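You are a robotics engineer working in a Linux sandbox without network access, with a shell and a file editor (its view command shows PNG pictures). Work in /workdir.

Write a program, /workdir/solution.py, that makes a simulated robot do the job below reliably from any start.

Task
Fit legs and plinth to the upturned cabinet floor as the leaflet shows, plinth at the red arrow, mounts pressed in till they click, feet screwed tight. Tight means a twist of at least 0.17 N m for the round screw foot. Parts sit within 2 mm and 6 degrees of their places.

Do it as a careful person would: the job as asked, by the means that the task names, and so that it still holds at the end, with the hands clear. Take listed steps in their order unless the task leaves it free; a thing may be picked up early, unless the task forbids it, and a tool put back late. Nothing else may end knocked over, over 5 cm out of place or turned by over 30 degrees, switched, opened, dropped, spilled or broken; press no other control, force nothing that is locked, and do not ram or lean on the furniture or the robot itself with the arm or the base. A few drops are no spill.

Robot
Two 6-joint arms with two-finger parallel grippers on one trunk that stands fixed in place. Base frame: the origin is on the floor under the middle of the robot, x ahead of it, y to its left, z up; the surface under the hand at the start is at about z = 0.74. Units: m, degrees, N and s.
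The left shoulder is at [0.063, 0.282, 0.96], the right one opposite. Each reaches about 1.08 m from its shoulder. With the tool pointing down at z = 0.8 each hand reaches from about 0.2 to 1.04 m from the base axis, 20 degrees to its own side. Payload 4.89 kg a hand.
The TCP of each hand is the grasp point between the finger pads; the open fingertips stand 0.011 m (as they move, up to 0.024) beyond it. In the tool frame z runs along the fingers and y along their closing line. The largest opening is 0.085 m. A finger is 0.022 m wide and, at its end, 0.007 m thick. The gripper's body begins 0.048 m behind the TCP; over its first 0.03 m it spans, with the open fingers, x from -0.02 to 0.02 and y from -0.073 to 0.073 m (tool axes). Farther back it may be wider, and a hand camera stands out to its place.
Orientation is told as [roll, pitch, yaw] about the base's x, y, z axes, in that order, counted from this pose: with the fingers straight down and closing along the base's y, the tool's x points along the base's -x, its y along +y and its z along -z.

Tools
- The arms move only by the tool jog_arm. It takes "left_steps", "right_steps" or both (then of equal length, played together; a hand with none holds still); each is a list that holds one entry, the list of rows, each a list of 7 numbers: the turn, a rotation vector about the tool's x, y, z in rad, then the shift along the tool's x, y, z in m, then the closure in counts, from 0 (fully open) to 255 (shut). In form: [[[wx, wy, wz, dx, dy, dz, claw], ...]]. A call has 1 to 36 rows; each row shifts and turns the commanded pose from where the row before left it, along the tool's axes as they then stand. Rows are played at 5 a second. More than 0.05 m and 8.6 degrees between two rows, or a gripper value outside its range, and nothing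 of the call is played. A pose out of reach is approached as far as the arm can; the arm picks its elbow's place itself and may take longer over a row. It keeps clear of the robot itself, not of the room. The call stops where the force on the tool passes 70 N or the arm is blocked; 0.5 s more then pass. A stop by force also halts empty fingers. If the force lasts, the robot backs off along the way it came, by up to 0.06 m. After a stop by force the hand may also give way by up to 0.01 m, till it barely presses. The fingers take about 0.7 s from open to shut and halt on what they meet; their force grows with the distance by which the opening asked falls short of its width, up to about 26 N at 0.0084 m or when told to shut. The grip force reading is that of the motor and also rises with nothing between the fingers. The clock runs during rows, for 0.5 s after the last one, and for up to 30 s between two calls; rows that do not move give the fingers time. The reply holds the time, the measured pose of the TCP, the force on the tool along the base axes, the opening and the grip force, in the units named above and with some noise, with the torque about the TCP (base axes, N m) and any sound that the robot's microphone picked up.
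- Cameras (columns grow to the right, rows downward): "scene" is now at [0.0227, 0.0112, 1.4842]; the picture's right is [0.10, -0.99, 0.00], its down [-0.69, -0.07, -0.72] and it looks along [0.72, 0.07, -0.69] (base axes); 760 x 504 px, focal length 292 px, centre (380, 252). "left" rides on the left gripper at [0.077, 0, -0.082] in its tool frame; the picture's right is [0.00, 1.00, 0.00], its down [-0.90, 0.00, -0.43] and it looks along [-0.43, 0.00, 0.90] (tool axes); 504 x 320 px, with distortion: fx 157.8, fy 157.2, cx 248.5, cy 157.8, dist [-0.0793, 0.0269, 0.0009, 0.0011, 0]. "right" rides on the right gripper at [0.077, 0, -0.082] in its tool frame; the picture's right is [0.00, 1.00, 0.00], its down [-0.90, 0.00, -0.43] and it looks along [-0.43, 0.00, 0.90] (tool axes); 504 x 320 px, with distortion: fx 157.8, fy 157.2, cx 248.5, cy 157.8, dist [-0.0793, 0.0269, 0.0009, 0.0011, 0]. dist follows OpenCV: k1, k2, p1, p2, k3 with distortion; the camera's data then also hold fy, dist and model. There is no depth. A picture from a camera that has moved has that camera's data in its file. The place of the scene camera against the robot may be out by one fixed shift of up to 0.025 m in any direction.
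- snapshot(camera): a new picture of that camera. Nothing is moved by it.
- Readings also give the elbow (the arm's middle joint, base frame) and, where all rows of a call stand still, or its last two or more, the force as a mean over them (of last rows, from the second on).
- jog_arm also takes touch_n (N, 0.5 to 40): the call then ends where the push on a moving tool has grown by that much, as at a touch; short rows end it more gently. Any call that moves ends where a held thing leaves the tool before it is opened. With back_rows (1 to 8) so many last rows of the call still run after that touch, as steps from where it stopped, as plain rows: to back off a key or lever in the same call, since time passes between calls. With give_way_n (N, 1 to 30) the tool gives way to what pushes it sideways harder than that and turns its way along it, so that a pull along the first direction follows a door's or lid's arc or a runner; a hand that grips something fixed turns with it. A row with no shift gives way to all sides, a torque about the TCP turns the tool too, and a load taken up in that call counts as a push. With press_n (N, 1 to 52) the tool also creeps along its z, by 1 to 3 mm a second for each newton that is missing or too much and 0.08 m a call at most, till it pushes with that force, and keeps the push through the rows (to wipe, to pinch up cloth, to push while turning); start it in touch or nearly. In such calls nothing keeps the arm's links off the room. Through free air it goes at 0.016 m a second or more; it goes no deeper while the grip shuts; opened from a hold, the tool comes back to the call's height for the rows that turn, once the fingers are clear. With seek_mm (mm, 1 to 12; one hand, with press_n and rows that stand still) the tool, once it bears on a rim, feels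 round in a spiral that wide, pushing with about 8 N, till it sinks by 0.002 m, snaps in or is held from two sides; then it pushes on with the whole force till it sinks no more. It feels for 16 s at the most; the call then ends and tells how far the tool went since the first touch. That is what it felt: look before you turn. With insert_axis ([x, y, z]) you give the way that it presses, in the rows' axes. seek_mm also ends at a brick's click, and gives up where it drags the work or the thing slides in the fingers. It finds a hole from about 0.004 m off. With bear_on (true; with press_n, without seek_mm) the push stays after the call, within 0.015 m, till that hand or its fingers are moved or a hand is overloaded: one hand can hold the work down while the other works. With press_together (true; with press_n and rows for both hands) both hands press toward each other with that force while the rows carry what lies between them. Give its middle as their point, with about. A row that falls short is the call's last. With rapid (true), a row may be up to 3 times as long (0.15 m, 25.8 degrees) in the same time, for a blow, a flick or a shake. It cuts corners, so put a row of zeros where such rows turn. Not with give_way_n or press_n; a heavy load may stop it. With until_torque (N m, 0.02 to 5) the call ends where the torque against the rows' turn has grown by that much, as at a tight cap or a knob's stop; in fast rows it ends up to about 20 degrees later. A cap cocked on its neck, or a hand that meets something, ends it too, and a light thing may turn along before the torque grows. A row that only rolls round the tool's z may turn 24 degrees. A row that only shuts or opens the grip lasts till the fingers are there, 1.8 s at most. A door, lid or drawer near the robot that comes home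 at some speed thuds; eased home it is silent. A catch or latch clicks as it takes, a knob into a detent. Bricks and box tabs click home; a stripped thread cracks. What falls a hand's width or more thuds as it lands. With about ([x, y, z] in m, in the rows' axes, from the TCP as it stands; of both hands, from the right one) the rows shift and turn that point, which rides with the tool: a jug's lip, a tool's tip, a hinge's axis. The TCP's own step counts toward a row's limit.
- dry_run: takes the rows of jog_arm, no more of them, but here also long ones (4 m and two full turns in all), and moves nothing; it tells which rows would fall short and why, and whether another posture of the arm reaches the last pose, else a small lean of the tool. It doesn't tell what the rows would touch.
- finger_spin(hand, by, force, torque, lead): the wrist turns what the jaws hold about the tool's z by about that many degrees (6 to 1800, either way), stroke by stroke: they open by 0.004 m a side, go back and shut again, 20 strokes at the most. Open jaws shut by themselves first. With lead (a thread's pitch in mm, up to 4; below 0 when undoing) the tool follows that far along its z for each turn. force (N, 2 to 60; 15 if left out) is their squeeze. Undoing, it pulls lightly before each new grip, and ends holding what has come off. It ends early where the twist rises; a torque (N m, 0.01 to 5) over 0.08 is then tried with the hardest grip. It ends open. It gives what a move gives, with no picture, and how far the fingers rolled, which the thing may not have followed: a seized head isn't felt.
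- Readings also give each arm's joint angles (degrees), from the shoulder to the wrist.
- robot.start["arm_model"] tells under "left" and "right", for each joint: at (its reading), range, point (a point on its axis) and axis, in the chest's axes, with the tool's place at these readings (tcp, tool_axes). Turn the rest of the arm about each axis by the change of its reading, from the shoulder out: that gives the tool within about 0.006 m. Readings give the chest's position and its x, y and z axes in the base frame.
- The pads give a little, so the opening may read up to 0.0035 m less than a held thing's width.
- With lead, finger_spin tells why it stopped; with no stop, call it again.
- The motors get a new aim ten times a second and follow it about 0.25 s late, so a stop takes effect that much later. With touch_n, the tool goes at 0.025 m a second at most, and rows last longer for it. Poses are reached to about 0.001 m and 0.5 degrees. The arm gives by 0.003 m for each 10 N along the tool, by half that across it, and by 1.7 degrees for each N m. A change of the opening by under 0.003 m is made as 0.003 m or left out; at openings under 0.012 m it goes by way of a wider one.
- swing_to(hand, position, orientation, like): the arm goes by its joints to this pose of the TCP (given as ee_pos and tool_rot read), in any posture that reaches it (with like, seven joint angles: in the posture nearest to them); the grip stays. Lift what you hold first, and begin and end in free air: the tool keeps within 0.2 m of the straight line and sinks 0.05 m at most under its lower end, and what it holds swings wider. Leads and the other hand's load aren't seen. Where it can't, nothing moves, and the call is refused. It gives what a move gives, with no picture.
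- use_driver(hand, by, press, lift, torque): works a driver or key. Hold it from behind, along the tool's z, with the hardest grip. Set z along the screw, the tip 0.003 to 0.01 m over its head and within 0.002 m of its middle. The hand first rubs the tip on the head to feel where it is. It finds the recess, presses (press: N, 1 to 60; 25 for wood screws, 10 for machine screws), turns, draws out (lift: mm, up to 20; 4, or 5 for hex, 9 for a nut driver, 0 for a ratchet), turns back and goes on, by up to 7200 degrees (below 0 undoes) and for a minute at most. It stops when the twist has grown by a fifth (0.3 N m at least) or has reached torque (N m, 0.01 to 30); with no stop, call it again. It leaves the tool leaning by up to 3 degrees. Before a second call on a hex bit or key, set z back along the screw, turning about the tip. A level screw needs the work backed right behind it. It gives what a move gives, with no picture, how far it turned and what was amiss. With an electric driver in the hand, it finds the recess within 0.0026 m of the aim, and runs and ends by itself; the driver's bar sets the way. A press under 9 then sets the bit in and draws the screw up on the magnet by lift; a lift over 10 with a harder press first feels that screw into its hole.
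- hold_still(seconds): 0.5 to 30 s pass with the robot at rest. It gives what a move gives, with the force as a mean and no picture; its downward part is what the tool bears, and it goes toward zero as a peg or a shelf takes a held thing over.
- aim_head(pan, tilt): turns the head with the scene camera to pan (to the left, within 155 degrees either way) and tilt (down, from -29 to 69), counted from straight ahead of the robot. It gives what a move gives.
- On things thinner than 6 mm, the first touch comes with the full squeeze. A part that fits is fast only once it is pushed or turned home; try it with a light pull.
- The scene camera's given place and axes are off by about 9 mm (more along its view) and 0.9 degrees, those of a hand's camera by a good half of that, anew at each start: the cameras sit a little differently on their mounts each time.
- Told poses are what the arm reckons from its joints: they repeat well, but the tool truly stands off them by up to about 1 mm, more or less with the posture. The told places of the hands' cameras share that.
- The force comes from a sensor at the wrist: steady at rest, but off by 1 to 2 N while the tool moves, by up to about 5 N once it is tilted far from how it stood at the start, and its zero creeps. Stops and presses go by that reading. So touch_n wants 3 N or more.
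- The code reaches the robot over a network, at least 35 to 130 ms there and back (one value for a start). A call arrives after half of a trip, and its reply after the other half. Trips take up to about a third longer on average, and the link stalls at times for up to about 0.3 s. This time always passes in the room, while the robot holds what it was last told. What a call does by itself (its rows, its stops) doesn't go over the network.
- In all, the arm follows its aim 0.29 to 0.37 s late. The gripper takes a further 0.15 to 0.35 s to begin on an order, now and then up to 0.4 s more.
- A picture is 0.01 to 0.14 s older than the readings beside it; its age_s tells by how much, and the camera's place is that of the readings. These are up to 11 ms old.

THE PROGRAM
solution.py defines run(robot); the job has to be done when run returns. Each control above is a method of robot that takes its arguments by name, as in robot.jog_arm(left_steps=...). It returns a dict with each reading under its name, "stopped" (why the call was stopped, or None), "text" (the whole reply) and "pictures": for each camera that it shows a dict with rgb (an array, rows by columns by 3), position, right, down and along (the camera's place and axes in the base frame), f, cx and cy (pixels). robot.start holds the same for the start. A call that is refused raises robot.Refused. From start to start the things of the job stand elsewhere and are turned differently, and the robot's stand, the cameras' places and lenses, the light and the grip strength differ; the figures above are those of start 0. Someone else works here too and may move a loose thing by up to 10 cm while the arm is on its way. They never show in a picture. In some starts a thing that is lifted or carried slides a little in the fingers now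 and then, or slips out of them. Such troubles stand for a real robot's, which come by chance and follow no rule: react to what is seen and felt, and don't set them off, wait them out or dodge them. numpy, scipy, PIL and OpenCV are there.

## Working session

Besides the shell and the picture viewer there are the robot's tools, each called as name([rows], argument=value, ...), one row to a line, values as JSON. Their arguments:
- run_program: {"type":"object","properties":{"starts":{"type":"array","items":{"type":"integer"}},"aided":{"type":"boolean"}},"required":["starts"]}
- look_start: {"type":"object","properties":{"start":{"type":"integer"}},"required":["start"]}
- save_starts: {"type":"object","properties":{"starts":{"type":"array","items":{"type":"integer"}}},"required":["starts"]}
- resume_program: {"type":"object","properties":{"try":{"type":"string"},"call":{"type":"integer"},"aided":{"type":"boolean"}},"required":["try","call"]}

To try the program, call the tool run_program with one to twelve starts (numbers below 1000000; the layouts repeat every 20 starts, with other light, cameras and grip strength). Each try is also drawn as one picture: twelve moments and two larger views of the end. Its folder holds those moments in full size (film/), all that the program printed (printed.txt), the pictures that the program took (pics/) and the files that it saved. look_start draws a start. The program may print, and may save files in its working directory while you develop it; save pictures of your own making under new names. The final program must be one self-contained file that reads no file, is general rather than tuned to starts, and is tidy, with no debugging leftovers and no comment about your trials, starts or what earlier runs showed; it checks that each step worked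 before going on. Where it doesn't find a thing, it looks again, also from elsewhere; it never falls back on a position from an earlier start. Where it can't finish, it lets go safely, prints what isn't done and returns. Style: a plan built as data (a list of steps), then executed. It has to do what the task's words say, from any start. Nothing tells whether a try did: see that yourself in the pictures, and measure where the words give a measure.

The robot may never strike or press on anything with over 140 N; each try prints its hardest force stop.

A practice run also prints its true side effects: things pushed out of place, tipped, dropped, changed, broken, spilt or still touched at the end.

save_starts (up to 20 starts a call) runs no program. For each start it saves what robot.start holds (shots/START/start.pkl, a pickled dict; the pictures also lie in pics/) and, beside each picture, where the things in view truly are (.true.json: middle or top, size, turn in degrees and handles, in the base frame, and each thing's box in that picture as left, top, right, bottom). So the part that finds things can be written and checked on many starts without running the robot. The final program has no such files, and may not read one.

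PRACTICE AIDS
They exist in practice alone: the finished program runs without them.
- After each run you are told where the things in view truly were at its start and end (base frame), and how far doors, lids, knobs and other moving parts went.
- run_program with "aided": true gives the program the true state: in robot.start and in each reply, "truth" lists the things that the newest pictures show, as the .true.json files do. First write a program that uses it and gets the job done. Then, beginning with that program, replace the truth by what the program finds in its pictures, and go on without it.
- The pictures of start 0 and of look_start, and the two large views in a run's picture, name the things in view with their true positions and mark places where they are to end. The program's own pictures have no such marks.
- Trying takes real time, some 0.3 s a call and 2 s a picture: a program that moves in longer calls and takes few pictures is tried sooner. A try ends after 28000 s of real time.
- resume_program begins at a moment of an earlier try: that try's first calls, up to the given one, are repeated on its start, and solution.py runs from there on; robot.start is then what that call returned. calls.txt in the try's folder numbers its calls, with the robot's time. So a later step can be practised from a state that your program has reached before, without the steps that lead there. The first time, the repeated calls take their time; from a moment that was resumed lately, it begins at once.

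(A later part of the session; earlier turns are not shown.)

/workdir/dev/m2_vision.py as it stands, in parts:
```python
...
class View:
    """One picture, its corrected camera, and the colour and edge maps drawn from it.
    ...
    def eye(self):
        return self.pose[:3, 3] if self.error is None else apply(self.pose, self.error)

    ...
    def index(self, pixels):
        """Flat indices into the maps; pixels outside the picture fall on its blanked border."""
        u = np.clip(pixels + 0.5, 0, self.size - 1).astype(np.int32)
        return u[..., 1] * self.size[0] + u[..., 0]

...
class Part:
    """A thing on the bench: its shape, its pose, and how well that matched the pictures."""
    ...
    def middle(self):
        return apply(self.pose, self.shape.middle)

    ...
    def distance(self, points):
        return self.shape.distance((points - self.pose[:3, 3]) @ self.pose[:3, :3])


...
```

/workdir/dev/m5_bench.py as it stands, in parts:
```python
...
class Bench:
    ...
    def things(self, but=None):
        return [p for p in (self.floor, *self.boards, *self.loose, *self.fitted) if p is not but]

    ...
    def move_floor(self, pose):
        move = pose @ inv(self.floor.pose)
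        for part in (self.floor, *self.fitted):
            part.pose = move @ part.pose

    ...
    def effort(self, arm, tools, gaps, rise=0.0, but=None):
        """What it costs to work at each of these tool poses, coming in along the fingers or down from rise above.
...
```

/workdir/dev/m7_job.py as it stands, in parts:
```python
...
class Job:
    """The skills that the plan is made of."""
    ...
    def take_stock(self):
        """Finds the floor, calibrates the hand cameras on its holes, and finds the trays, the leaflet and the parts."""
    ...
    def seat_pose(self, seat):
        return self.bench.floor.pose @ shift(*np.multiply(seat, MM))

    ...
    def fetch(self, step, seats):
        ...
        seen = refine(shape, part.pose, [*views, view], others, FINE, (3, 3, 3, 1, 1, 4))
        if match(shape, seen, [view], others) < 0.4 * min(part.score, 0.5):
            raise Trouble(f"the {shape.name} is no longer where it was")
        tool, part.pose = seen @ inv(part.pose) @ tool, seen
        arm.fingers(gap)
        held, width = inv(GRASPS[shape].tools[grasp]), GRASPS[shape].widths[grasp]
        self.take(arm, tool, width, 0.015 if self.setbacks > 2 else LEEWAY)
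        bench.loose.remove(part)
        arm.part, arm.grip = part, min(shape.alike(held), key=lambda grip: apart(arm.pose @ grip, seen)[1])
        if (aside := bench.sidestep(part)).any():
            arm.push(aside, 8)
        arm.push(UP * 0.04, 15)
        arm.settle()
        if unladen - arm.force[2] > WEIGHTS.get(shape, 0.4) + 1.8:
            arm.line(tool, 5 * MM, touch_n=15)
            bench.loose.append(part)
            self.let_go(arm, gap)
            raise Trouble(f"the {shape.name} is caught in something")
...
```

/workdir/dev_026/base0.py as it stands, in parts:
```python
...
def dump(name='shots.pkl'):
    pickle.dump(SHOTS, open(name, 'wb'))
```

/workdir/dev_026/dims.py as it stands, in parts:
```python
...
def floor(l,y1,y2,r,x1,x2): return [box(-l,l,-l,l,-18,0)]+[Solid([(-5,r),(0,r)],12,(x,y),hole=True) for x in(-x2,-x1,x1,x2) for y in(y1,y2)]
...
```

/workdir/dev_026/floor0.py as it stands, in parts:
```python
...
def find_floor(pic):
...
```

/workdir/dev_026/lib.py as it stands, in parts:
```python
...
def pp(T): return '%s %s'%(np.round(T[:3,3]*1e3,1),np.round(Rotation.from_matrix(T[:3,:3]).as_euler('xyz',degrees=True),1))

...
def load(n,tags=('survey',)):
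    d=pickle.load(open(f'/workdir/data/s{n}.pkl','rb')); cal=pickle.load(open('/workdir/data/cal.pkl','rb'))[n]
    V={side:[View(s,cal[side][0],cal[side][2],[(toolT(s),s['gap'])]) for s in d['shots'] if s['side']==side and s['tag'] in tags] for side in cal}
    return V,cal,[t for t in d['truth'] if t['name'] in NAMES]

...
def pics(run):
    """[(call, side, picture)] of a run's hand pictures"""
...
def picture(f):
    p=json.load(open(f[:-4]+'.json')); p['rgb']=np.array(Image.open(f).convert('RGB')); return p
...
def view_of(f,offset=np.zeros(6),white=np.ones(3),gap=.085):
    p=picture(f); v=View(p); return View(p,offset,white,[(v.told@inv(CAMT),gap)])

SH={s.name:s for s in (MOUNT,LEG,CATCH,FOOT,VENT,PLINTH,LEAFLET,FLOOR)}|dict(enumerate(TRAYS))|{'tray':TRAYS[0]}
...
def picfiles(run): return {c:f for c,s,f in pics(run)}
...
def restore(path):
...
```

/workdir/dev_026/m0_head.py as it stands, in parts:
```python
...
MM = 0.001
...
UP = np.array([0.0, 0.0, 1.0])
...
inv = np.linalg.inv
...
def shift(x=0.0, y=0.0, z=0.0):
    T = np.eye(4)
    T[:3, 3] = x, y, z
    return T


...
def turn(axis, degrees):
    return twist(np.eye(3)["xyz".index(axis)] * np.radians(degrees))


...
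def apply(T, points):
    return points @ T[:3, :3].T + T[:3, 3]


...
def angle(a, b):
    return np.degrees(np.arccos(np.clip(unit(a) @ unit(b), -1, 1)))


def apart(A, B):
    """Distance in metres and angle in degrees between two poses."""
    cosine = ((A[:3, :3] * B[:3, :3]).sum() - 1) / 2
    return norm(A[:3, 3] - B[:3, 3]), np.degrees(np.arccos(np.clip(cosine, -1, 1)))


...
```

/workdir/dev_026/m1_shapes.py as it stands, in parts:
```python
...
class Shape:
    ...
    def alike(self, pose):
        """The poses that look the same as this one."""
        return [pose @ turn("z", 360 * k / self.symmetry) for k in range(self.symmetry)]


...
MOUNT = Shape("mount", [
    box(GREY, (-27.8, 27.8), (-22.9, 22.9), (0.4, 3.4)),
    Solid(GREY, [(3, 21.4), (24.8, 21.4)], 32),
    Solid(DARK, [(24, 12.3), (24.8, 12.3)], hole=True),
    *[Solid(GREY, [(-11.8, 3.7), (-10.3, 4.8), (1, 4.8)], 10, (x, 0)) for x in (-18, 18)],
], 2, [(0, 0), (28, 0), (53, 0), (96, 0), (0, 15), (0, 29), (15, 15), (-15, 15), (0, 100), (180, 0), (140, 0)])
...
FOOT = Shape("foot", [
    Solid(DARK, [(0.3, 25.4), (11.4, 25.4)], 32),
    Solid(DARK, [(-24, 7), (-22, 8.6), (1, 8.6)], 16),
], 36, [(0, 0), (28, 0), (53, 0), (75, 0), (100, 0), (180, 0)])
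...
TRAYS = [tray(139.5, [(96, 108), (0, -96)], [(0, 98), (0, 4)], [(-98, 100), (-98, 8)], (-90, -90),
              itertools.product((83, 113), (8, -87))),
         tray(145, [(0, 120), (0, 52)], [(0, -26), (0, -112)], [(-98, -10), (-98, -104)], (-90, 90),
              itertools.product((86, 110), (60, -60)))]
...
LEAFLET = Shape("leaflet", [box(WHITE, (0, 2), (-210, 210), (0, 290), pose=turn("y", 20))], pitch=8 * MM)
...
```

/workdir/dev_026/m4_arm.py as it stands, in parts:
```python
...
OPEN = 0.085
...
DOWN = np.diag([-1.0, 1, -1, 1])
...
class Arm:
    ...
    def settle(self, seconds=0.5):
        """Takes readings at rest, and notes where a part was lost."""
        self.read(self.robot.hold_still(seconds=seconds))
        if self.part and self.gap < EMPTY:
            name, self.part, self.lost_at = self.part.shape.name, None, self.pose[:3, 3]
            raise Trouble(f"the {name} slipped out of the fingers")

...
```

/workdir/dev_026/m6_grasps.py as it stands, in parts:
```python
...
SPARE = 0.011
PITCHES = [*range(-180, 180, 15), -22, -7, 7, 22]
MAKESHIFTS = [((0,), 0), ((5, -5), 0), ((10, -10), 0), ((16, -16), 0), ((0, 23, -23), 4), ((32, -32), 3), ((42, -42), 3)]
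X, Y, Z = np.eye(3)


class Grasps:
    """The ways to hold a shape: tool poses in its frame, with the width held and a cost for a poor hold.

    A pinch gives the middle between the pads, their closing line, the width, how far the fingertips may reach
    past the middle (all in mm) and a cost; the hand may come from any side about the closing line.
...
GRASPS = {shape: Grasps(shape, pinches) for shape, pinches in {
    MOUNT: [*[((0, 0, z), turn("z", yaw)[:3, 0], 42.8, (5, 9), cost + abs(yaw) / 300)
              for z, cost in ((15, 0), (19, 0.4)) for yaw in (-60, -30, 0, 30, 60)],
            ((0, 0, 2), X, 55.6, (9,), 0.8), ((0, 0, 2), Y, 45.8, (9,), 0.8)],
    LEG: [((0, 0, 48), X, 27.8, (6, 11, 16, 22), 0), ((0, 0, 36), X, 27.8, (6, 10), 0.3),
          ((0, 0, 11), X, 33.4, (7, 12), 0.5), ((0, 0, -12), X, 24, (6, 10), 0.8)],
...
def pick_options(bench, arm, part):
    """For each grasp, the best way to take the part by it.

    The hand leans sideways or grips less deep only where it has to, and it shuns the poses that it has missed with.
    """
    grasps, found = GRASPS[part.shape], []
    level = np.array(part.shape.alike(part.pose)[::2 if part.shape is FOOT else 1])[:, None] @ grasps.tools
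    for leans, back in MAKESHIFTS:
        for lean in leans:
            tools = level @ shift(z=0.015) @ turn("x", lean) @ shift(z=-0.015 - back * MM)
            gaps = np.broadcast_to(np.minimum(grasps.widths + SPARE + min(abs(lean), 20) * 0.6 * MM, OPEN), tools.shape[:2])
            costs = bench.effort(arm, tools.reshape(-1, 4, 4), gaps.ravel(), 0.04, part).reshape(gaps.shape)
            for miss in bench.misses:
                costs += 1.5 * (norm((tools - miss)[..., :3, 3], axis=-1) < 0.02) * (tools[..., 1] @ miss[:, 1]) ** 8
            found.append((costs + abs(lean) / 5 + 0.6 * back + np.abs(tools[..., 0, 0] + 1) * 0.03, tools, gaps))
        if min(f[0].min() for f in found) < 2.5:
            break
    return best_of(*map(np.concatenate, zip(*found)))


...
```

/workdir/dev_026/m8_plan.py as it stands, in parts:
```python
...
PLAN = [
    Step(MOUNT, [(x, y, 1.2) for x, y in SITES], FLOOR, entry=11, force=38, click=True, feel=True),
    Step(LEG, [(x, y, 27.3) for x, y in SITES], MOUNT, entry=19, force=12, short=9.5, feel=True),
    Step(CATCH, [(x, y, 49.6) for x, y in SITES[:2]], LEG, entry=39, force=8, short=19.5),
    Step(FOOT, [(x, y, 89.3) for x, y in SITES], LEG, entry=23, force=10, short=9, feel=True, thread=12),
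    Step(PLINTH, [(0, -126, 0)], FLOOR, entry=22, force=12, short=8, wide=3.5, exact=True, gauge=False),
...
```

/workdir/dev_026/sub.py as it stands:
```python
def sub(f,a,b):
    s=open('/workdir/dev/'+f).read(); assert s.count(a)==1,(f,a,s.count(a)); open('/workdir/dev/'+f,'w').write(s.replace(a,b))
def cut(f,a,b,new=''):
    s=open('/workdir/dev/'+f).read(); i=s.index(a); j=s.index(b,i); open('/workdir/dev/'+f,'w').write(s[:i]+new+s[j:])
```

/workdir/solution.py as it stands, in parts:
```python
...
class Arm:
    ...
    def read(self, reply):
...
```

View /tmp/v.png

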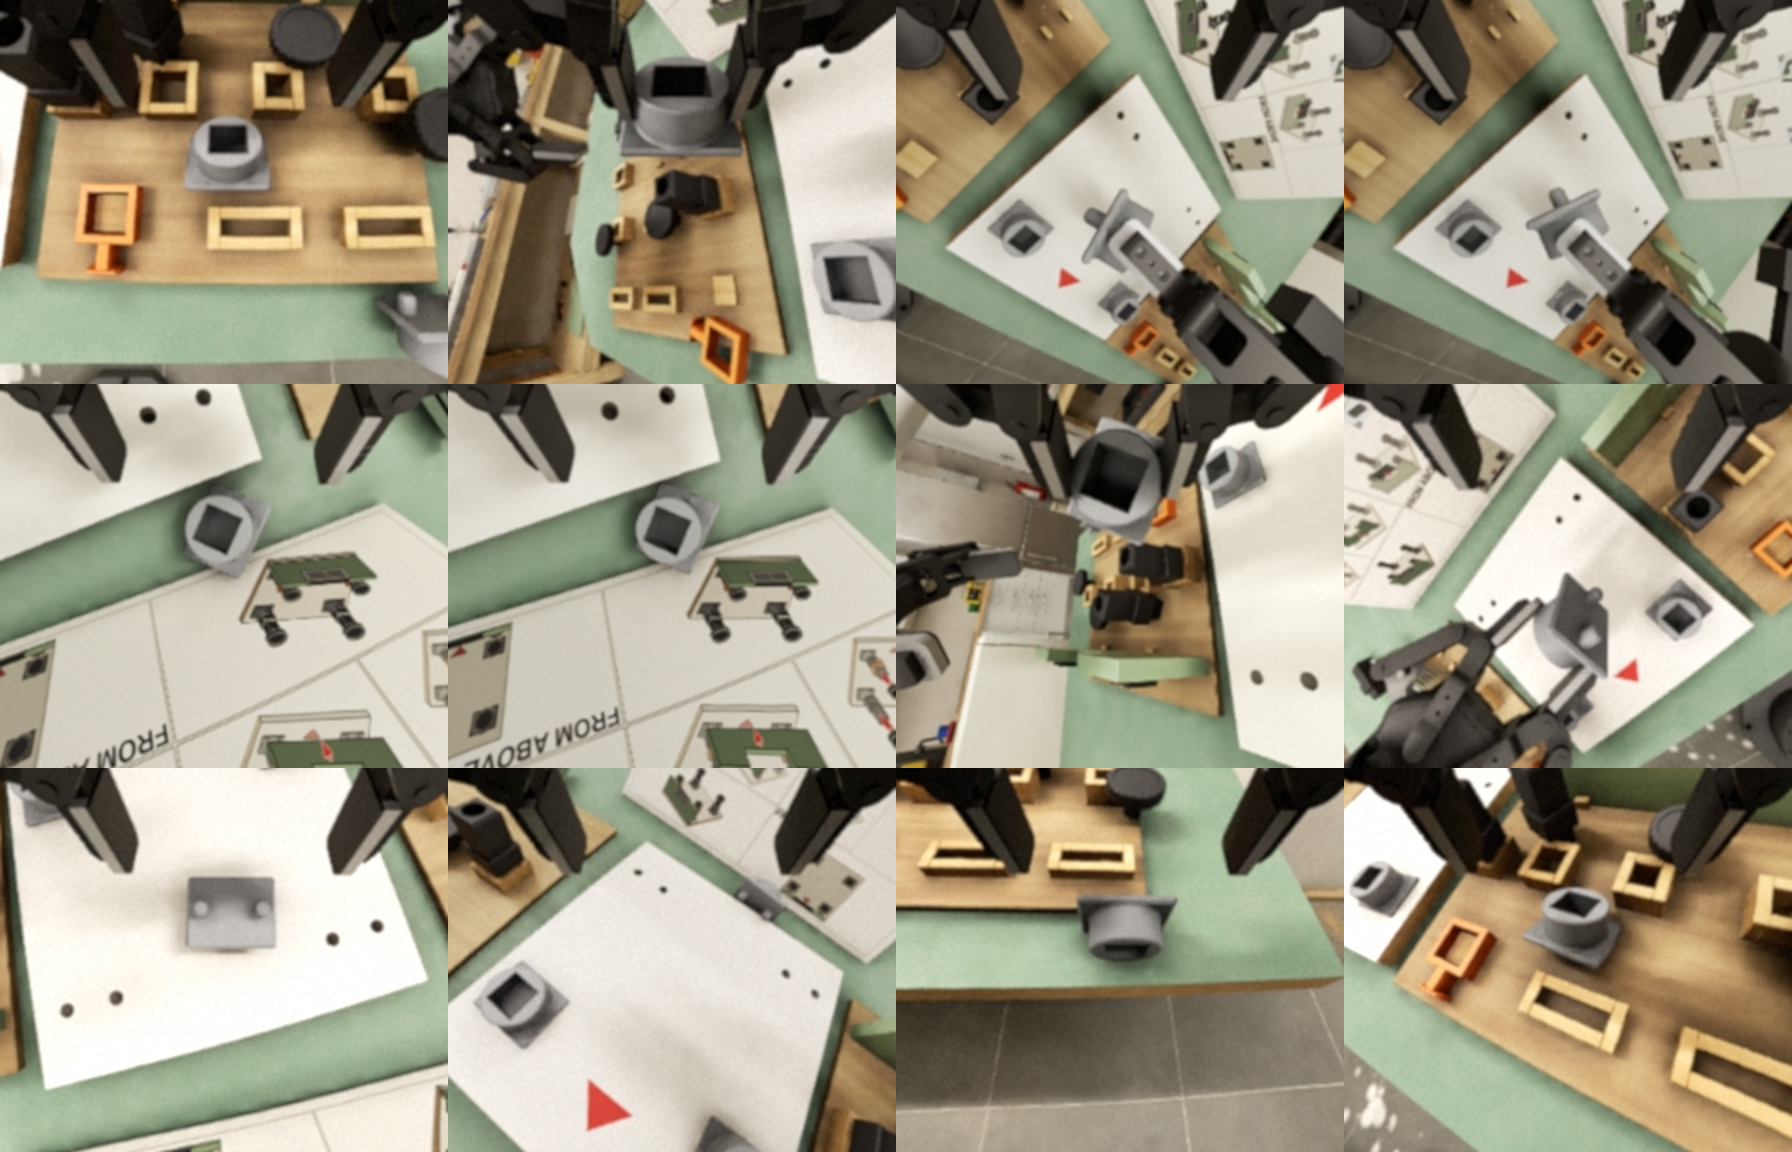

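```bash
cd /workdir; cat > /tmp/a.py <<'E'
from lib import *
R=pickle.load(open('/tmp/mc0.pkl','rb'))+pickle.load(open('/tmp/mc1.pkl','rb'))
cases=[]
for path,n,pose,c in R:
    if np.isinf(c):
        J=restore(path.split('runs/')[1][:-4]); b=J.bench
        b.loose.remove([p for p in b.loose if p.shape is SH[n]][0]); m=Part(SH[n],pose,.5); b.loose.append(m); cases.append((J,m))
mp,fp,lp=pickle.load(open('/tmp/m323.pkl','rb'))
J=restore('024_start203/state_0069'); b=J.bench; b.floor.pose=fp; b.boards[0].pose=lp; m=Part(MOUNT,mp,.5); b.loose.append(m); cases.append((J,m))
fam={}
for lean in (0,12,23,32,42):
  for back in (3,7):
    for aside in (0,7):
        fam[lean,back,aside]=None
res={k:[] for k in fam}
for J,m in cases:
    g=GRASPS[m.shape]; level=np.array(m.shape.alike(m.pose)[::2 if m.shape is FOOT else 1])[:,None]@g.tools
    for (lean,back,aside) in fam:
        best=np.inf
        for a in J.arms:
            if a.sign*m.middle[1]<-.15: continue
            for l in {lean,-lean}:
                for s in {aside,-aside}:
                    tools=level@shift(z=.015)@turn('x',l)@shift(s*MM,0,-.015-back*MM)
                    gaps=np.broadcast_to(np.minimum(g.widths+SPARE+min(abs(l),20)*.6*MM,OPEN),tools.shape[:2])
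                    best=min(best,J.bench.effort(a,tools.reshape(-1,4,4),gaps.ravel(),.04,m).min())
        res[lean,back,aside].append(best)
for k,v in res.items(): print(k,np.isfinite(v).sum(),'%.1f'%v[-1])
A=np.isfinite(np.array(list(res.values()))).any(0); print(A.sum(),len(A))
for (J,m),ok in zip(cases,A):
    pts=apply(m.pose,m.shape.points)
    print(ok,m.shape.name,(m.middle*1e3).astype(int),'tilt %.0f'%angle(m.pose[:3,2],UP),[(p.shape.name,int(p.distance(pts).min()*1e3)) for p in J.bench.things(m) if p.distance(pts).min()<.02])
E
time dev/py /tmp/a.py
```

```text
(0, 3, 0) 0 inf
(0, 3, 7) 7 2.3
(0, 7, 0) 2 inf
(0, 7, 7) 11 2.1
(12, 3, 0) 3 inf
(12, 3, 7) 10 2.5
(12, 7, 0) 4 inf
(12, 7, 7) 16 2.5
(23, 3, 0) 0 inf
(23, 3, 7) 8 2.2
(23, 7, 0) 5 inf
(23, 7, 7) 10 2.4
(32, 3, 0) 0 inf
(32, 3, 7) 7 4.5
(32, 7, 0) 6 inf
(32, 7, 7) 11 4.5
(42, 3, 0) 0 inf
(42, 3, 7) 8 inf
(42, 7, 0) 6 inf
(42, 7, 7) 15 inf
29 50
False leg [1037 -275  760] tilt 78 [('tray', 15)]
False mount [1033 -215  763] tilt 96 [('tray', 11)]
True mount [ 981 -151  766] tilt 100 [('floor', 14), ('leaflet', 8), ('tray', 0)]
True catch [ 923 -210  759] tilt 90 [('floor', 13), ('leaflet', 0), ('tray', 0)]
True foot [952 -20 768] tilt 100 [('floor', 0), ('mount', 0), ('leg', 15)]
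True catch [1042  129  769] tilt 90 [('floor', 1)]
True mount [1015 -188  767] tilt 140 [('floor', 0), ('tray', 7), ('plinth', 15), ('mount', 16)]
True catch [997 344 754] tilt 14 [('leaflet', 1), ('tray', 5)]
True foot [1037  -57  768] tilt 100 [('floor', 3), ('leaflet', 17)]
False foot [1006 -111  788] tilt 100 [('floor', 0), ('mount', 0), ('leg', 0)]
False mount [ 778 -297  772] tilt 96 [('tray', 0), ('plinth', 0), ('leg', 17)]
False leg [1050   -1  760] tilt 78 [('floor', 13), ('leaflet', 8)]
False foot [1043 -153  758] tilt 28 [('floor', 0), ('leaflet', 13)]
True foot [1016 -172  788] tilt 100 [('floor', 0), ('mount', 9), ('leg', 10)]
True catch [1061 -240  754] tilt 14 [('leaflet', 7)]
False foot [1045 -120  762] tilt 75 [('floor', 2), ('leaflet', 12)]
False leg [1030 -250  761] tilt 102 [('tray', 6)]
False mount [1032   36  763] tilt 96 [('floor', 0)]
True plinth [1013   93  808] tilt 0 [('floor', 0), ('leaflet', 7), ('mount', 12), ('mount', 10), ('foot', 15)]
False catch [1049  -72  769] tilt 90 [('leaflet', 14)]
True foot [1048 -166  758] tilt 28 [('floor', 14), ('leaflet', 0)]
True foot [1040  -82  768] tilt 100 [('floor', 7), ('leaflet', 9)]
False catch [1007  234  768] tilt 90 [('tray', 0), ('vent', 1)]
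True mount [1002 -297  770] tilt 53 [('tray', 0), ('plinth', 3)]
False foot [1026 -146  757] tilt 0 [('floor', 1), ('mount', 10)]
True leg [1052   81  760] tilt 78 [('floor', 12), ('leaflet', 13)]
True catch [ 773 -219  768] tilt 90 [('tray', 0), ('plinth', 10)]
True catch [1055  116  753] tilt 18 [('floor', 12), ('leaflet', 0)]
False leg [1013 -210  765] tilt 90 [('tray', 0), ('plinth', 10)]
True catch [ 873 -213  768] tilt 90 [('floor', 16), ('tray', 0), ('plinth', 11)]
True foot [1030   13  757] tilt 0 [('floor', 0), ('mount', 12)]
False foot [1044  -98  757] tilt 180 [('floor', 1), ('leaflet', 2)]
False catch [1020   85  767] tilt 0 [('floor', 0), ('mount', 3), ('leg', 13)]
False foot [1050  -13  768] tilt 100 [('floor', 0), ('leaflet', 10)]
False foot [1041   49  756] tilt 53 [('floor', 1), ('leaflet', 8)]
False foot [1055   57  758] tilt 28 [('floor', 17), ('leaflet', 0)]
True foot [1013 -229  757] tilt 0 [('tray', 0), ('plinth', 15)]
False leg [ 755 -156  765] tilt 90 [('tray', 0), ('plinth', 4)]
True foot [1037 -127  758] tilt 28 [('floor', 0), ('leaflet', 13)]
True mount [ 774 -296  772] tilt 96 [('tray', 0), ('plinth', 3), ('leg', 13)]
True leg [ 999 -238  769] tilt 78 [('tray', 0), ('plinth', 4)]
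True foot [1032   56  758] tilt 28 [('floor', 0), ('mount', 18)]
True catch [ 944 -101  759] tilt 90 [('leaflet', 10)]
False foot [1050   56  757] tilt 0 [('floor', 5), ('leaflet', 12)]
True catch [1020    0  767] tilt 0 [('floor', 0)]
True plinth [700  21 808] tilt 0 [('floor', 0), ('mount', 1), ('leg', 13), ('catch', 9)]
True foot [1028 -176  758] tilt 28 [('floor', 1), ('leaflet', 18), ('tray', 13)]
True foot [979 -11 756] tilt 53 [('floor', 0), ('mount', 17)]
False foot [1034 -214  768] tilt 100 [('tray', 6)]
True mount [1030  -43  762] tilt 93 [('floor', -1)]
real	0m53.311s
user	0m50.726s
sys	0m0.841s
```

```bash
cd /workdir; cat > /tmp/a.py <<'E'
from sub import *
sub('m6_grasps.py','''MAKESHIFTS = [((0,), 0), ((5, -5), 0), ((10, -10), 0), ((16, -16), 0), ((0, 23, -23), 4), ((32, -32), 3), ((42, -42), 3)]
X, Y, Z = np.eye(3)
''','''X, Y, Z = np.eye(3)
PINCH = 0.015 * Z

# Ways out for a hand that lacks room: its sideways leans (degrees), and how far back and aside it grips (mm).
MAKESHIFTS = [((0,), 0, 0), ((5,), 0, 0), ((10,), 0, 0), ((16,), 0, 0), ((0, 23), 4, 0), ((32, 42), 3, 0),
              ((0, 12), 3, 7), ((0, 12, 42), 7, 7)]
''')
sub('m6_grasps.py','''    The hand leans sideways or grips less deep only where it has to, and it shuns the poses that it has missed with.
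''','''    The hand makes shift only where it has to, and it shuns the poses that it has missed with.
''')
sub('m6_grasps.py','''    for leans, back in MAKESHIFTS:
        for lean in leans:
            tools = level @ shift(z=0.015) @ turn("x", lean) @ shift(z=-0.015 - back * MM)
''','''    for leans, back, aside in MAKESHIFTS:
        for lean, across in itertools.product({*leans, *np.negative(leans)}, {aside, -aside}):
            tools = level @ shift(*PINCH) @ turn("x", lean) @ shift(*-PINCH) @ shift(across * MM, 0, -back * MM)
''')
sub('m6_grasps.py','''            found.append((costs + abs(lean) / 5 + 0.6 * back + np.abs(tools[..., 0, 0] + 1) * 0.03, tools, gaps))
''','''            found.append((costs + abs(lean) / 5 + 0.6 * back + 1.2 * aside + np.abs(tools[..., 0, 0] + 1) * 0.03, tools, gaps))
''')
sub('m7_job.py','''        arm.part, arm.grip = part, min(shape.alike(held), key=lambda grip: apart(arm.pose @ grip, seen)[1])
''','''        held = min(shape.alike(held), key=lambda grip: apart(tool @ grip, seen)[1])
        arm.part, arm.grip = part, shift(*(apply(inv(tool) @ seen @ inv(held), PINCH) - PINCH)) @ held
''')
E
dev/py /tmp/a.py; cat dev/build.py; cat dev/x_drop.py; cat dev/brief.sh; sed -n 1,200p dev/m0_head.py
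```

```text
import glob,sys,re,os
src=''.join(open(f).read().strip('\n')+'\n\n\n' for f in sorted(glob.glob('/workdir/dev/m[0-9]_*.py'))).rstrip('\n')+'\n'
if sys.argv[1]=='debug':
    src+='\nRESUME, LIMIT = %r, %s\n'%(sys.argv[2] if len(sys.argv)>2 else None, sys.argv[3] if len(sys.argv)>3 else 99)+open('/workdir/dev/debug.py').read().replace('#EXPERIMENT',open(os.environ['EXP']).read() if 'EXP' in os.environ else '')
open('/workdir/solution.py','w').write(src); compile(src,'solution.py','exec'); print(src.count('\n'),'lines')
import os
_rng = np.random.default_rng(int(os.getcwd().split('runs/')[-1].replace('_start', '')))
DROPS = dict(plinth=[1, .4], vent=[1, .15], mount=[1, .15], leg=[1, .15], catch=[1, .25], foot=[2, .15])
FAR = 0.9
_travel = Bench.travel
def travel(self, arm, goal, tolerance=3 * MM):
    d = arm.part and DROPS[arm.part.shape.name]
    if d and d[0] and _rng.random() < d[1] and (found := self.route(arm, goal)) and len(found[0]) > 3:
        d[0] -= 1; part, g = arm.part, arm.gap
        arm.play(found[0][:_rng.integers(len(found[0]) // 3 + 1, int(len(found[0]) * FAR) + 2)]); arm.settle()
        log('INJECT', part.shape.name, pp(arm.pose @ arm.grip))
        arm.fingers(min(g + 0.025, OPEN)); arm.settle(1); arm.push(UP * 0.02, 9); arm.fingers(0); arm.part = part; arm.settle()
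    return _travel(self, arm, goal, tolerance)
Bench.travel = travel
#!/bin/bash
# brief.sh RUN : compact log
grep -v -E "choose|grasp |take, |took|update|stock|settled|inserted|hover \(0, 0\)|push \[ ?0\. +0\. " runs/$1/log.txt | sed -E "s/>> jog_arm \{[^}]*\}/>>/; s/ T \[[^]]*\]//; s/ +/ /g; s/\[ /[/g; s/the (left|right) tool went since the first touch//; s/stopped in row . \((left|right) hand\): //; s/; the commanded pose.*//" | cut -c1-200
"""Fits mounts, legs, catches, feet, plinth and vent to the upturned cabinet floor.

Poses are 4 x 4 matrices in metres; shapes are given in millimetres.
"""
import collections
import functools
import itertools

import cv2
import numpy as np
from scipy import ndimage
from scipy.optimize import linear_sum_assignment
from scipy.spatial.distance import cdist
from scipy.spatial.transform import Rotation

cv2.setNumThreads(1)

MM = 0.001
TABLE_Z = 0.74
FLOOR_Z = TABLE_Z + 0.02
UP = np.array([0.0, 0.0, 1.0])
norm = np.linalg.norm
inv = np.linalg.inv


class Trouble(Exception):
    """A step did not work out."""


# ---------------------------------------------------------------- geometry

def shift(x=0.0, y=0.0, z=0.0):
    T = np.eye(4)
    T[:3, 3] = x, y, z
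    return T


def twist(rotvec):
    T = np.eye(4)
    T[:3, :3] = cv2.Rodrigues(np.asarray(rotvec, float))[0]
    return T


def turn(axis, degrees):
    return twist(np.eye(3)["xyz".index(axis)] * np.radians(degrees))


def rotvec_of(T):
    return Rotation.from_matrix(T[:3, :3]).as_rotvec()


def apply(T, points):
    return points @ T[:3, :3].T + T[:3, 3]


def placed(T, position):
    """The orientation of T at another position."""
    T = T.copy()
    T[:3, 3] = position
    return T


def unit(v):
    return v / (norm(v, axis=-1, keepdims=True) + 1e-12)


def angle(a, b):
    return np.degrees(np.arccos(np.clip(unit(a) @ unit(b), -1, 1)))


def apart(A, B):
    """Distance in metres and angle in degrees between two poses."""
    cosine = ((A[:3, :3] * B[:3, :3]).sum() - 1) / 2
    return norm(A[:3, 3] - B[:3, 3]), np.degrees(np.arccos(np.clip(cosine, -1, 1)))


def between(A, B, fraction):
    T = A @ twist(rotvec_of(inv(A) @ B) * fraction)
    return placed(T, A[:3, 3] + (B[:3, 3] - A[:3, 3]) * fraction)


def lifted(poses, height):
    return shift(z=height) @ poses


def backed(tools, distance):
    """The tool poses drawn back along their fingers."""
    return tools @ shift(z=-distance)


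def heading(T):
    return np.degrees(np.arctan2(T[1, 0], T[0, 0]))
```

save_starts(starts=[323])

```text
shots/323: start.pkl, pics/000_scene.true.json, pics/000_right.true.json, pics/000_left.true.json
```

```bash
cd /workdir; tail -3 runs/026_start323/calls.txt; cat > /tmp/a.py <<'E'
from lib import *
run='026_start323'; F=picfiles(run)
class R: start=pickle.load(open('/workdir/shots/323/start.pkl','rb'))
job=Job(R,PLAN)
P=[(c,s,f) for c,s,f in pics(run)]
calls=iter([[5,8,11,14,17],[20,23,26,29,32,35],[39,42,45,48,51],[54,57,60,63,66,69]])
def fake(arm,spin=0):
    out=[]
    for c in next(calls):
        v=view_of(F[c]); out.append(View(v.picture,arm.offset,arm.white,v.hands,shift(*-arm.bias)))
    return out
job.floor_views=job.side_views=fake
job.sight_floor=lambda: find_floor(View(picture([f for c,s,f in P if s=='scene'][0])))[1]
job.take_stock(); b=job.bench
print(pp(b.floor.pose),[(p.shape.name,pp(p.pose)) for p in b.loose])
mp,fp,lp=pickle.load(open('/tmp/m323.pkl','rb')); print(pp(fp),pp(mp))
b.move_floor(fp)
seats=[job.seat_pose(s) for s in PLAN[0].seats]; print([pp(s) for s in seats])
b.fitted=[Part(MOUNT,s) for s in seats if not(s[0,3]>.9 and s[1,3]<0)]
b.loose=[p for p in b.loose if p.shape is not MOUNT]+[Part(MOUNT,mp,.5)]
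last=int(open(f'/workdir/runs/{run}/calls.txt').readlines()[-1].split()[0])
S = dict(arms=[{k: v for k, v in vars(a).items() if k not in ('robot', 'part')} | dict(held=None) for a in job.arms],
         floor=b.floor.pose, boards=[(p.shape.name if p.shape is LEAFLET else TRAYS.index(p.shape), p.pose) for p in b.boards],
         loose=[(p.shape.name, p.pose, p.score) for p in b.loose], fitted=[(p.shape.name, p.pose) for p in b.fitted], t=0)
pickle.dump(S,open(f'/workdir/runs/{run}/state_%04d.pkl'%last,'wb')); print(last,len(b.fitted))
m=b.loose[-1]
for a in job.arms:
    o=pick_options(b,a,m); k=np.argsort(o.costs)[:4]; print(a.side,o.costs[k],[pp(inv(m.pose)@t@DOWN) for t in o.tools[k]])
E
time dev/py /tmp/a.py
```

```text
1694 2499.3 s hold_still
1695 2499.3 s snapshot
1696 2504.9 s jog_arm
[875.6 -29.  760. ] [  0.    0.  -89.4] [('mount', '[ 809.6 -325.8  760.8] [28.1 -0.3 89.5]'), ('mount', '[757.7 378.8 761.6] [-0.  -0.1 95.2]'), ('mount', '[765.6 287.  761.7] [-0.2  0.2 94.8]'), ('foot', '[ 830.8 -474.3  773.2] [ 1.5 -0.3  1.7]'), ('leg', '[872.3 191.8 769.9] [-0.3  0.4  4.9]'), ('foot', '[840.5 412.1 772.5] [-3.6  2.1  1.9]'), ('leg', '[ 901.9 -272.6  768.9] [ 1.   0.9 63.3]'), ('vent', '[1001.5  277.5  754.7] [ 0.9 -1.3 31.1]'), ('foot', '[857.9 262.8 772.8] [3.4 3.1 2.7]'), ('catch', '[ 774.9 -244.2  749. ] [ -1.7  -0.1 -91.6]'), ('leg', '[1049.1  418.2  756.7] [90.3 -0.6 92. ]'), ('leg', '[ 866.  -216.4  769.7] [-0.  -0.1 -0.8]'), ('catch', '[734.6 190.4 749.6] [ -0.8  -1.4 166.2]'), ('plinth', '[ 961.2 -338.6  748.7] [  0.    0.  -91.3]'), ('foot', '[ 897.8 -382.2  773.2] [-1.8  5.   1.8]'), ('mount', '[ 707.7 -459.7  763.6] [100.5  -0.5 -90.8]')]
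[875.6 -29.  760. ] [  0.    0.  -89.4] [1024.3  -42.4  762.8] [92.8  2.1 82.8]
['[796.6  68.2 761.2] [  0.    0.  -89.4]', '[ 798.5 -127.8  761.2] [  0.    0.  -89.4]', '[966.6  69.9 761.2] [  0.    0.  -89.4]', '[ 968.5 -126.1  761.2] [  0.    0.  -89.4]']
1696 3
left [inf inf inf inf] ['[10.6  6.1 27.2] [   0.  -45. -150.]', '[ 7.5  4.3 29.9] [   0.  -30. -150.]', '[ 3.9  2.2 31.7] [   0.  -15. -150.]', '[ 0.   0.  32.3] [   0.    0. -150.]']
right [12.6 12.7  inf  inf] ['[ 0.  14.8 -2.9] [180. -45.  90.]', '[ 0.  14.8 -2.9] [180.  45. -90.]', '[-11.1   0.    8.4] [  0. -60.   0.]', '[-9.1  0.  11.1] [  0. -45.   0.]']
real	0m28.498s
user	0m26.669s
sys	0m0.772s
```

```bash
cd /workdir; cat > dev/x_sync.py <<'E'
_restore = restore
def restore(robot, path):
    job = _restore(robot, path)
    for a in job.arms:
        a.settle(); a.aim = a.pose
    return job
E
EXP=dev/x_sync.py python3 dev/build.py debug 026_start323/state_1696.pkl 1
```

```text
2266 lines
```

resume_program(try="026_start323", call=1696, aided=true)

```text
start 323: the program ran to its end; ended at 2784 s after 162 calls; force stops 0; side effects: none; picture: runs/028_start323/film.png
truly, at the start (base frame, m): upturned cabinet floor middle [0.876, -0.03, 0.75], turned -89.0 degrees; square black leg middle [0.872, 0.191, 0.79], turned -85.0 degrees; square black leg middle [0.866, -0.217, 0.79], turned -91.0 degrees; square black leg middle [1.069, 0.418, 0.757], turned 2.0 degrees; square black leg middle [0.902, -0.273, 0.79], turned 63.0 degrees; orange plinth catch middle [0.737, 0.198, 0.757], turned 166.0 degrees; orange plinth catch middle [0.766, -0.245, 0.757], turned -91.0 degrees; green plinth middle [0.966, -0.34, 0.798], turned -91.0 degrees; silver plinth vent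 middle [1.001, 0.276, 0.774], turned 31.0 degrees; grey leg mount middle [0.758, 0.377, 0.768], turned -85.0 degrees; grey leg mount middle [0.766, 0.286, 0.768], turned -85.0 degrees; grey leg mount middle [0.813, -0.327, 0.767], turned -90.0 degrees; grey leg mount middle [0.702, -0.46, 0.763], turned 89.0 degrees; round screw foot middle [0.84, 0.41, 0.767], turned -86.0 degrees; round screw foot middle [0.858, 0.262, 0.767], turned 57.0 degrees; round screw foot middle [0.898, -0.383, 0.767], turned 56.0 degrees
truly, at the end (base frame, m): upturned cabinet floor middle [0.876, -0.03, 0.75], turned -89.0 degrees; square black leg middle [0.873, 0.191, 0.79], turned -85.0 degrees; square black leg middle [0.866, -0.217, 0.79], turned -91.0 degrees; square black leg middle [1.069, 0.418, 0.757], turned 2.0 degrees; square black leg middle [0.902, -0.273, 0.79], turned 63.0 degrees; orange plinth catch middle [0.737, 0.199, 0.757], turned 166.0 degrees; orange plinth catch middle [0.766, -0.245, 0.757], turned -91.0 degrees; green plinth middle [0.966, -0.34, 0.798], turned -91.0 degrees; silver plinth vent middle [1.001, 0.277, 0.774], turned 31.0 degrees; grey leg mount middle [0.799, -0.129, 0.768], turned -89.0 degrees; grey leg mount middle [0.797, 0.067, 0.768], turned -90.0 degrees; grey leg mount middle [0.969, -0.127, 0.768], turned -90.0 degrees; grey leg mount middle [0.967, 0.069, 0.768], turned 91.0 degrees; round screw foot middle [0.841, 0.411, 0.767], turned -87.0 degrees; round screw foot middle [0.858, 0.263, 0.767], turned 57.0 degrees; round screw foot middle [0.898, -0.383, 0.767], turned 56.0 degrees
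setback: the mount has to be taken another way
mount fitted
```

```bash
cd /workdir; cut -c1-260 runs/028_start323/log.txt; ls runs/028_start323/*.jpg
```

```text
1698 2507.0  FIT mount 1 setbacks 0
1698 2507.0      choose right [1024.3  -42.4  762.8] [92.8  2.1 82.8] 0.50 (98, 92, 1.2)
1707 2520.3      inspect 0.43 [1024.3  -42.9  762.9] [92.6  2.2 82.8] moved 0.5 err [-0.3  0.3 -0.4] tilt 92.6/97 yaw 83/83.0
1707 2520.3      grasp [ 0.   7.8 -5.8] [180. -45.  90.] tool [1022.1  -42.   777.8] [ -3.  -42.3  -5.1] gap 67
1714 2530.3      take, last match 0.40 err [ 0.   0.3 -0.9] tilt 92.7/97 yaw 83/83.0
1720 2538.7      took [ 0.2 -0.7 -0.1] [-0.  -0.2 -0.2] F [ 1.1 -0.1  1. ] T [-0.02  0.21  0.01] gap 56.4 want 55.6
1722 2542.4    load mount 0.80
1737 2564.4      gauge 0.60 [-0.8  0.2 -0.4] [-1.7  5.5  0.2] bias [-0.1  0.1 -1.5] gap 56.4 z 911 err [-0.3  0.5  0.6] tilt 120.6/120 yaw -91/-91.0
1737 2564.4      HAND_OVER
1737 2564.4      PUT_DOWN
1742 2585.2        push [  -0.   -0. -130.] 5 short 13.8 F [ 0.3 -0.2  1.1] T [0.06 0.03 0.02] gap 56.4 
1744 2588.4      !! carry the mount has to be taken another way
1744 2588.4  RECOVER
1767 2615.7    follow True 5 0.88 [ 0.1 -0.1  0. ] [0. 0. 0.]
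1767 2615.7    SEARCH
1780 2632.0      update missing [] new [('mount', 0.61, 804, -405, 767), ('foot', 0.47, 898, -382, 766)] gone [('foot', 897, -382, 766)] UNSEEN []
1780 2632.0  FIT mount 1 setbacks 1
1780 2632.0      choose right [ 804.3 -405.8  774.3] [-178.5   -0.9  165.4] 0.61 (98, 92, 1.2)
1787 2655.9      inspect 0.57 [ 804.5 -405.5  774.2] [-177.5   -1.4  165. ] moved 0.3 err [0.3 1.3 0.7] tilt 177.1/180 yaw 165/-15.0
1787 2655.9      grasp [ -0.    0.  -10.8] [180.   0. 180.] tool [ 804.9 -405.1  785. ] [ -2.5   1.4 -15. ] gap 57
1792 2661.4      take, last match 0.54 err [0.2 1.3 0.6] tilt 177.3/180 yaw 165/-15.0
1798 2669.8      took [ 0.4 -0.1 -0.1] [0.3 0.  0.4] F [ 0.3 -0.7  0.2] T [ 0.1   0.04 -0.01] gap 45.9 want 45.8
1800 2673.3    load mount 0.90
1816 2697.3      gauge 0.61 [0.2 0.3 2.1] [-0.6 -0.   0.3] bias [-0.8  0.2 -1.2] gap 45.9 z 909 err [ 0.5 -0.   0.4] tilt 130.7/131 yaw 20/-160.0
1816 2697.3      HAND_OVER
1820 2709.6        take, last match 0.61 err [-796.8  -66.7 -748.5] tilt 0.6/0 yaw 0/-90.0
1823 2715.4        took [-0.7  0.2 -0.4] [0.  0.  0.1] F [ 1.4 -0.9  0.8] T [ 0.09 -0.04 -0.19] gap 41.6 want 42.8
1843 2753.3      gauge 0.53 [ 1.5 -0.5  0.6] [ 1.1 -1.3  0.2] bias [-0.7  0.5 -0.5] gap 41.6 z 915 err [-0.8  0.5  1.7] tilt 63.1/63 yaw 133/-47.0
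1849 2759.6    seat 0.73 floor [0.7 0.2 0. ] -0.1 host [-0. -0.  0.] -0.0 tool left [ 958.5 -121.6  850.8] [  0.6 -43.3 -29. ] err [-1.1 -0.1  0.3] tilt 0.5/2 yaw 90/-89.0
1853 2766.2      push [ -0.   -0.  -25.7] 8 short 19.5 F [-0.9 -3.5  0.8] T [0.24 0.02 0.23] gap 41.6 [-1.2  1.   9.8] [-0.1  0.3 -0.1]
1854 2769.8      >> jog_arm {'press_n': 9, 'seek_mm': 5, 'insert_axis': [0.6946583704589971, -0.007532771095369761, 0.7193003584809863]} ['the left tool went since the first touch: [-0.0014, -0.0003, -0.0087]', 'stopped in row 2 (left hand): it sank and bears 
1855 2775.3        >> jog_arm {'touch_n': 38} ['heard: snap']
1855 2775.3      push [ -0.   -0.  -32.5] 38 short 29.9 F [-4.5 -1.5  4.1] T [0.25 0.07 0.24] gap 41.6 [-2.   0.8 -0.3] [-3.2  2.6 -0.8]
1855 2775.3    inserted
1858 2784.4  END wall 429
runs/028_start323/dbg_1707_inspect.jpg
runs/028_start323/dbg_1737_gauge.jpg
runs/028_start323/dbg_1787_inspect.jpg
runs/028_start323/dbg_1816_gauge.jpg
runs/028_start323/dbg_1843_gauge.jpg
runs/028_start323/dbg_1849_seat.jpg
```

```bash
cd /workdir; cat > /tmp/a.py <<'E'
from sub import *
sub('m6_grasps.py','The hand makes shift only where it has to, and','The hand turns to a makeshift only where it has to, and')
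E
dev/py /tmp/a.py; cat > /tmp/a.py <<'E'
from lib import *
new=pick_options; NEW=MAKESHIFTS
G=dict(globals()); exec(open('/workdir/dev_026/m6_grasps.py').read(),G); old=G['pick_options']
t=[0,0]; n=0; diff=0; fresh=[]
for path in sorted(glob.glob('/workdir/runs/024_*/state_0069.pkl'))[:8]:
    J=restore(path.split('runs/')[1][:-4]); b=J.bench
    for p in b.loose:
        for a in J.arms:
            t0=time.time(); o=old(b,a,p); t1=time.time(); w=new(b,a,p); t[0]+=t1-t0; t[1]+=time.time()-t1; n+=1
            f=o.costs<9
            if not (np.allclose(o.costs[f],w.costs[f]) and np.allclose(o.tools[f],w.tools[f])): diff+=1
            if w.costs.min()<o.costs.min()-1e-6: fresh.append((p.shape.name,a.side,round(p.middle[1],2),round(o.costs.min(),1),round(w.costs.min(),1)))
print(n,'differences',diff,'time',t,fresh)
E
dev/py /tmp/a.py; python3 dev/build.py final; python3 -m pyflakes solution.py; grep -n -i -E "debug|truth|trial|start [0-9]|pickle|open\(" solution.py; awk 'length>130' solution.py | wc -l; diff dev_026/solution_final_026.py solution.py
```

```text
64 differences 0 time [6.573047161102295, 8.021337985992432] [('mount', 'left', np.float64(-0.46), np.float64(inf), np.float64(21.8))]
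2106 lines
0
1278d1277
< MAKESHIFTS = [((0,), 0), ((5, -5), 0), ((10, -10), 0), ((16, -16), 0), ((0, 23, -23), 4), ((32, -32), 3), ((42, -42), 3)]
1279a1279,1283
> PINCH = 0.015 * Z
> 
> # Ways out for a hand that lacks room: its sideways leans (degrees), and how far back and aside it grips (mm).
> MAKESHIFTS = [((0,), 0, 0), ((5,), 0, 0), ((10,), 0, 0), ((16,), 0, 0), ((0, 23), 4, 0), ((32, 42), 3, 0),
>               ((0, 12), 3, 7), ((0, 12, 42), 7, 7)]
1331c1335
<     The hand leans sideways or grips less deep only where it has to, and it shuns the poses that it has missed with.
---
>     The hand turns to a makeshift only where it has to, and it shuns the poses that it has missed with.
1335,1337c1339,1341
<     for leans, back in MAKESHIFTS:
<         for lean in leans:
<             tools = level @ shift(z=0.015) @ turn("x", lean) @ shift(z=-0.015 - back * MM)
---
>     for leans, back, aside in MAKESHIFTS:
>         for lean, across in itertools.product({*leans, *np.negative(leans)}, {aside, -aside}):
>             tools = level @ shift(*PINCH) @ turn("x", lean) @ shift(*-PINCH) @ shift(across * MM, 0, -back * MM)
1342c1346
<             found.append((costs + abs(lean) / 5 + 0.6 * back + np.abs(tools[..., 0, 0] + 1) * 0.03, tools, gaps))
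---
>             found.append((costs + abs(lean) / 5 + 0.6 * back + 1.2 * aside + np.abs(tools[..., 0, 0] + 1) * 0.03, tools, gaps))
1698c1702,1703
<         arm.part, arm.grip = part, min(shape.alike(held), key=lambda grip: apart(arm.pose @ grip, seen)[1])
---
>         held = min(shape.alike(held), key=lambda grip: apart(tool @ grip, seen)[1])
>         arm.part, arm.grip = part, shift(*(apply(inv(tool) @ seen @ inv(held), PINCH) - PINCH)) @ held
python3.13: No module named pyflakes
```

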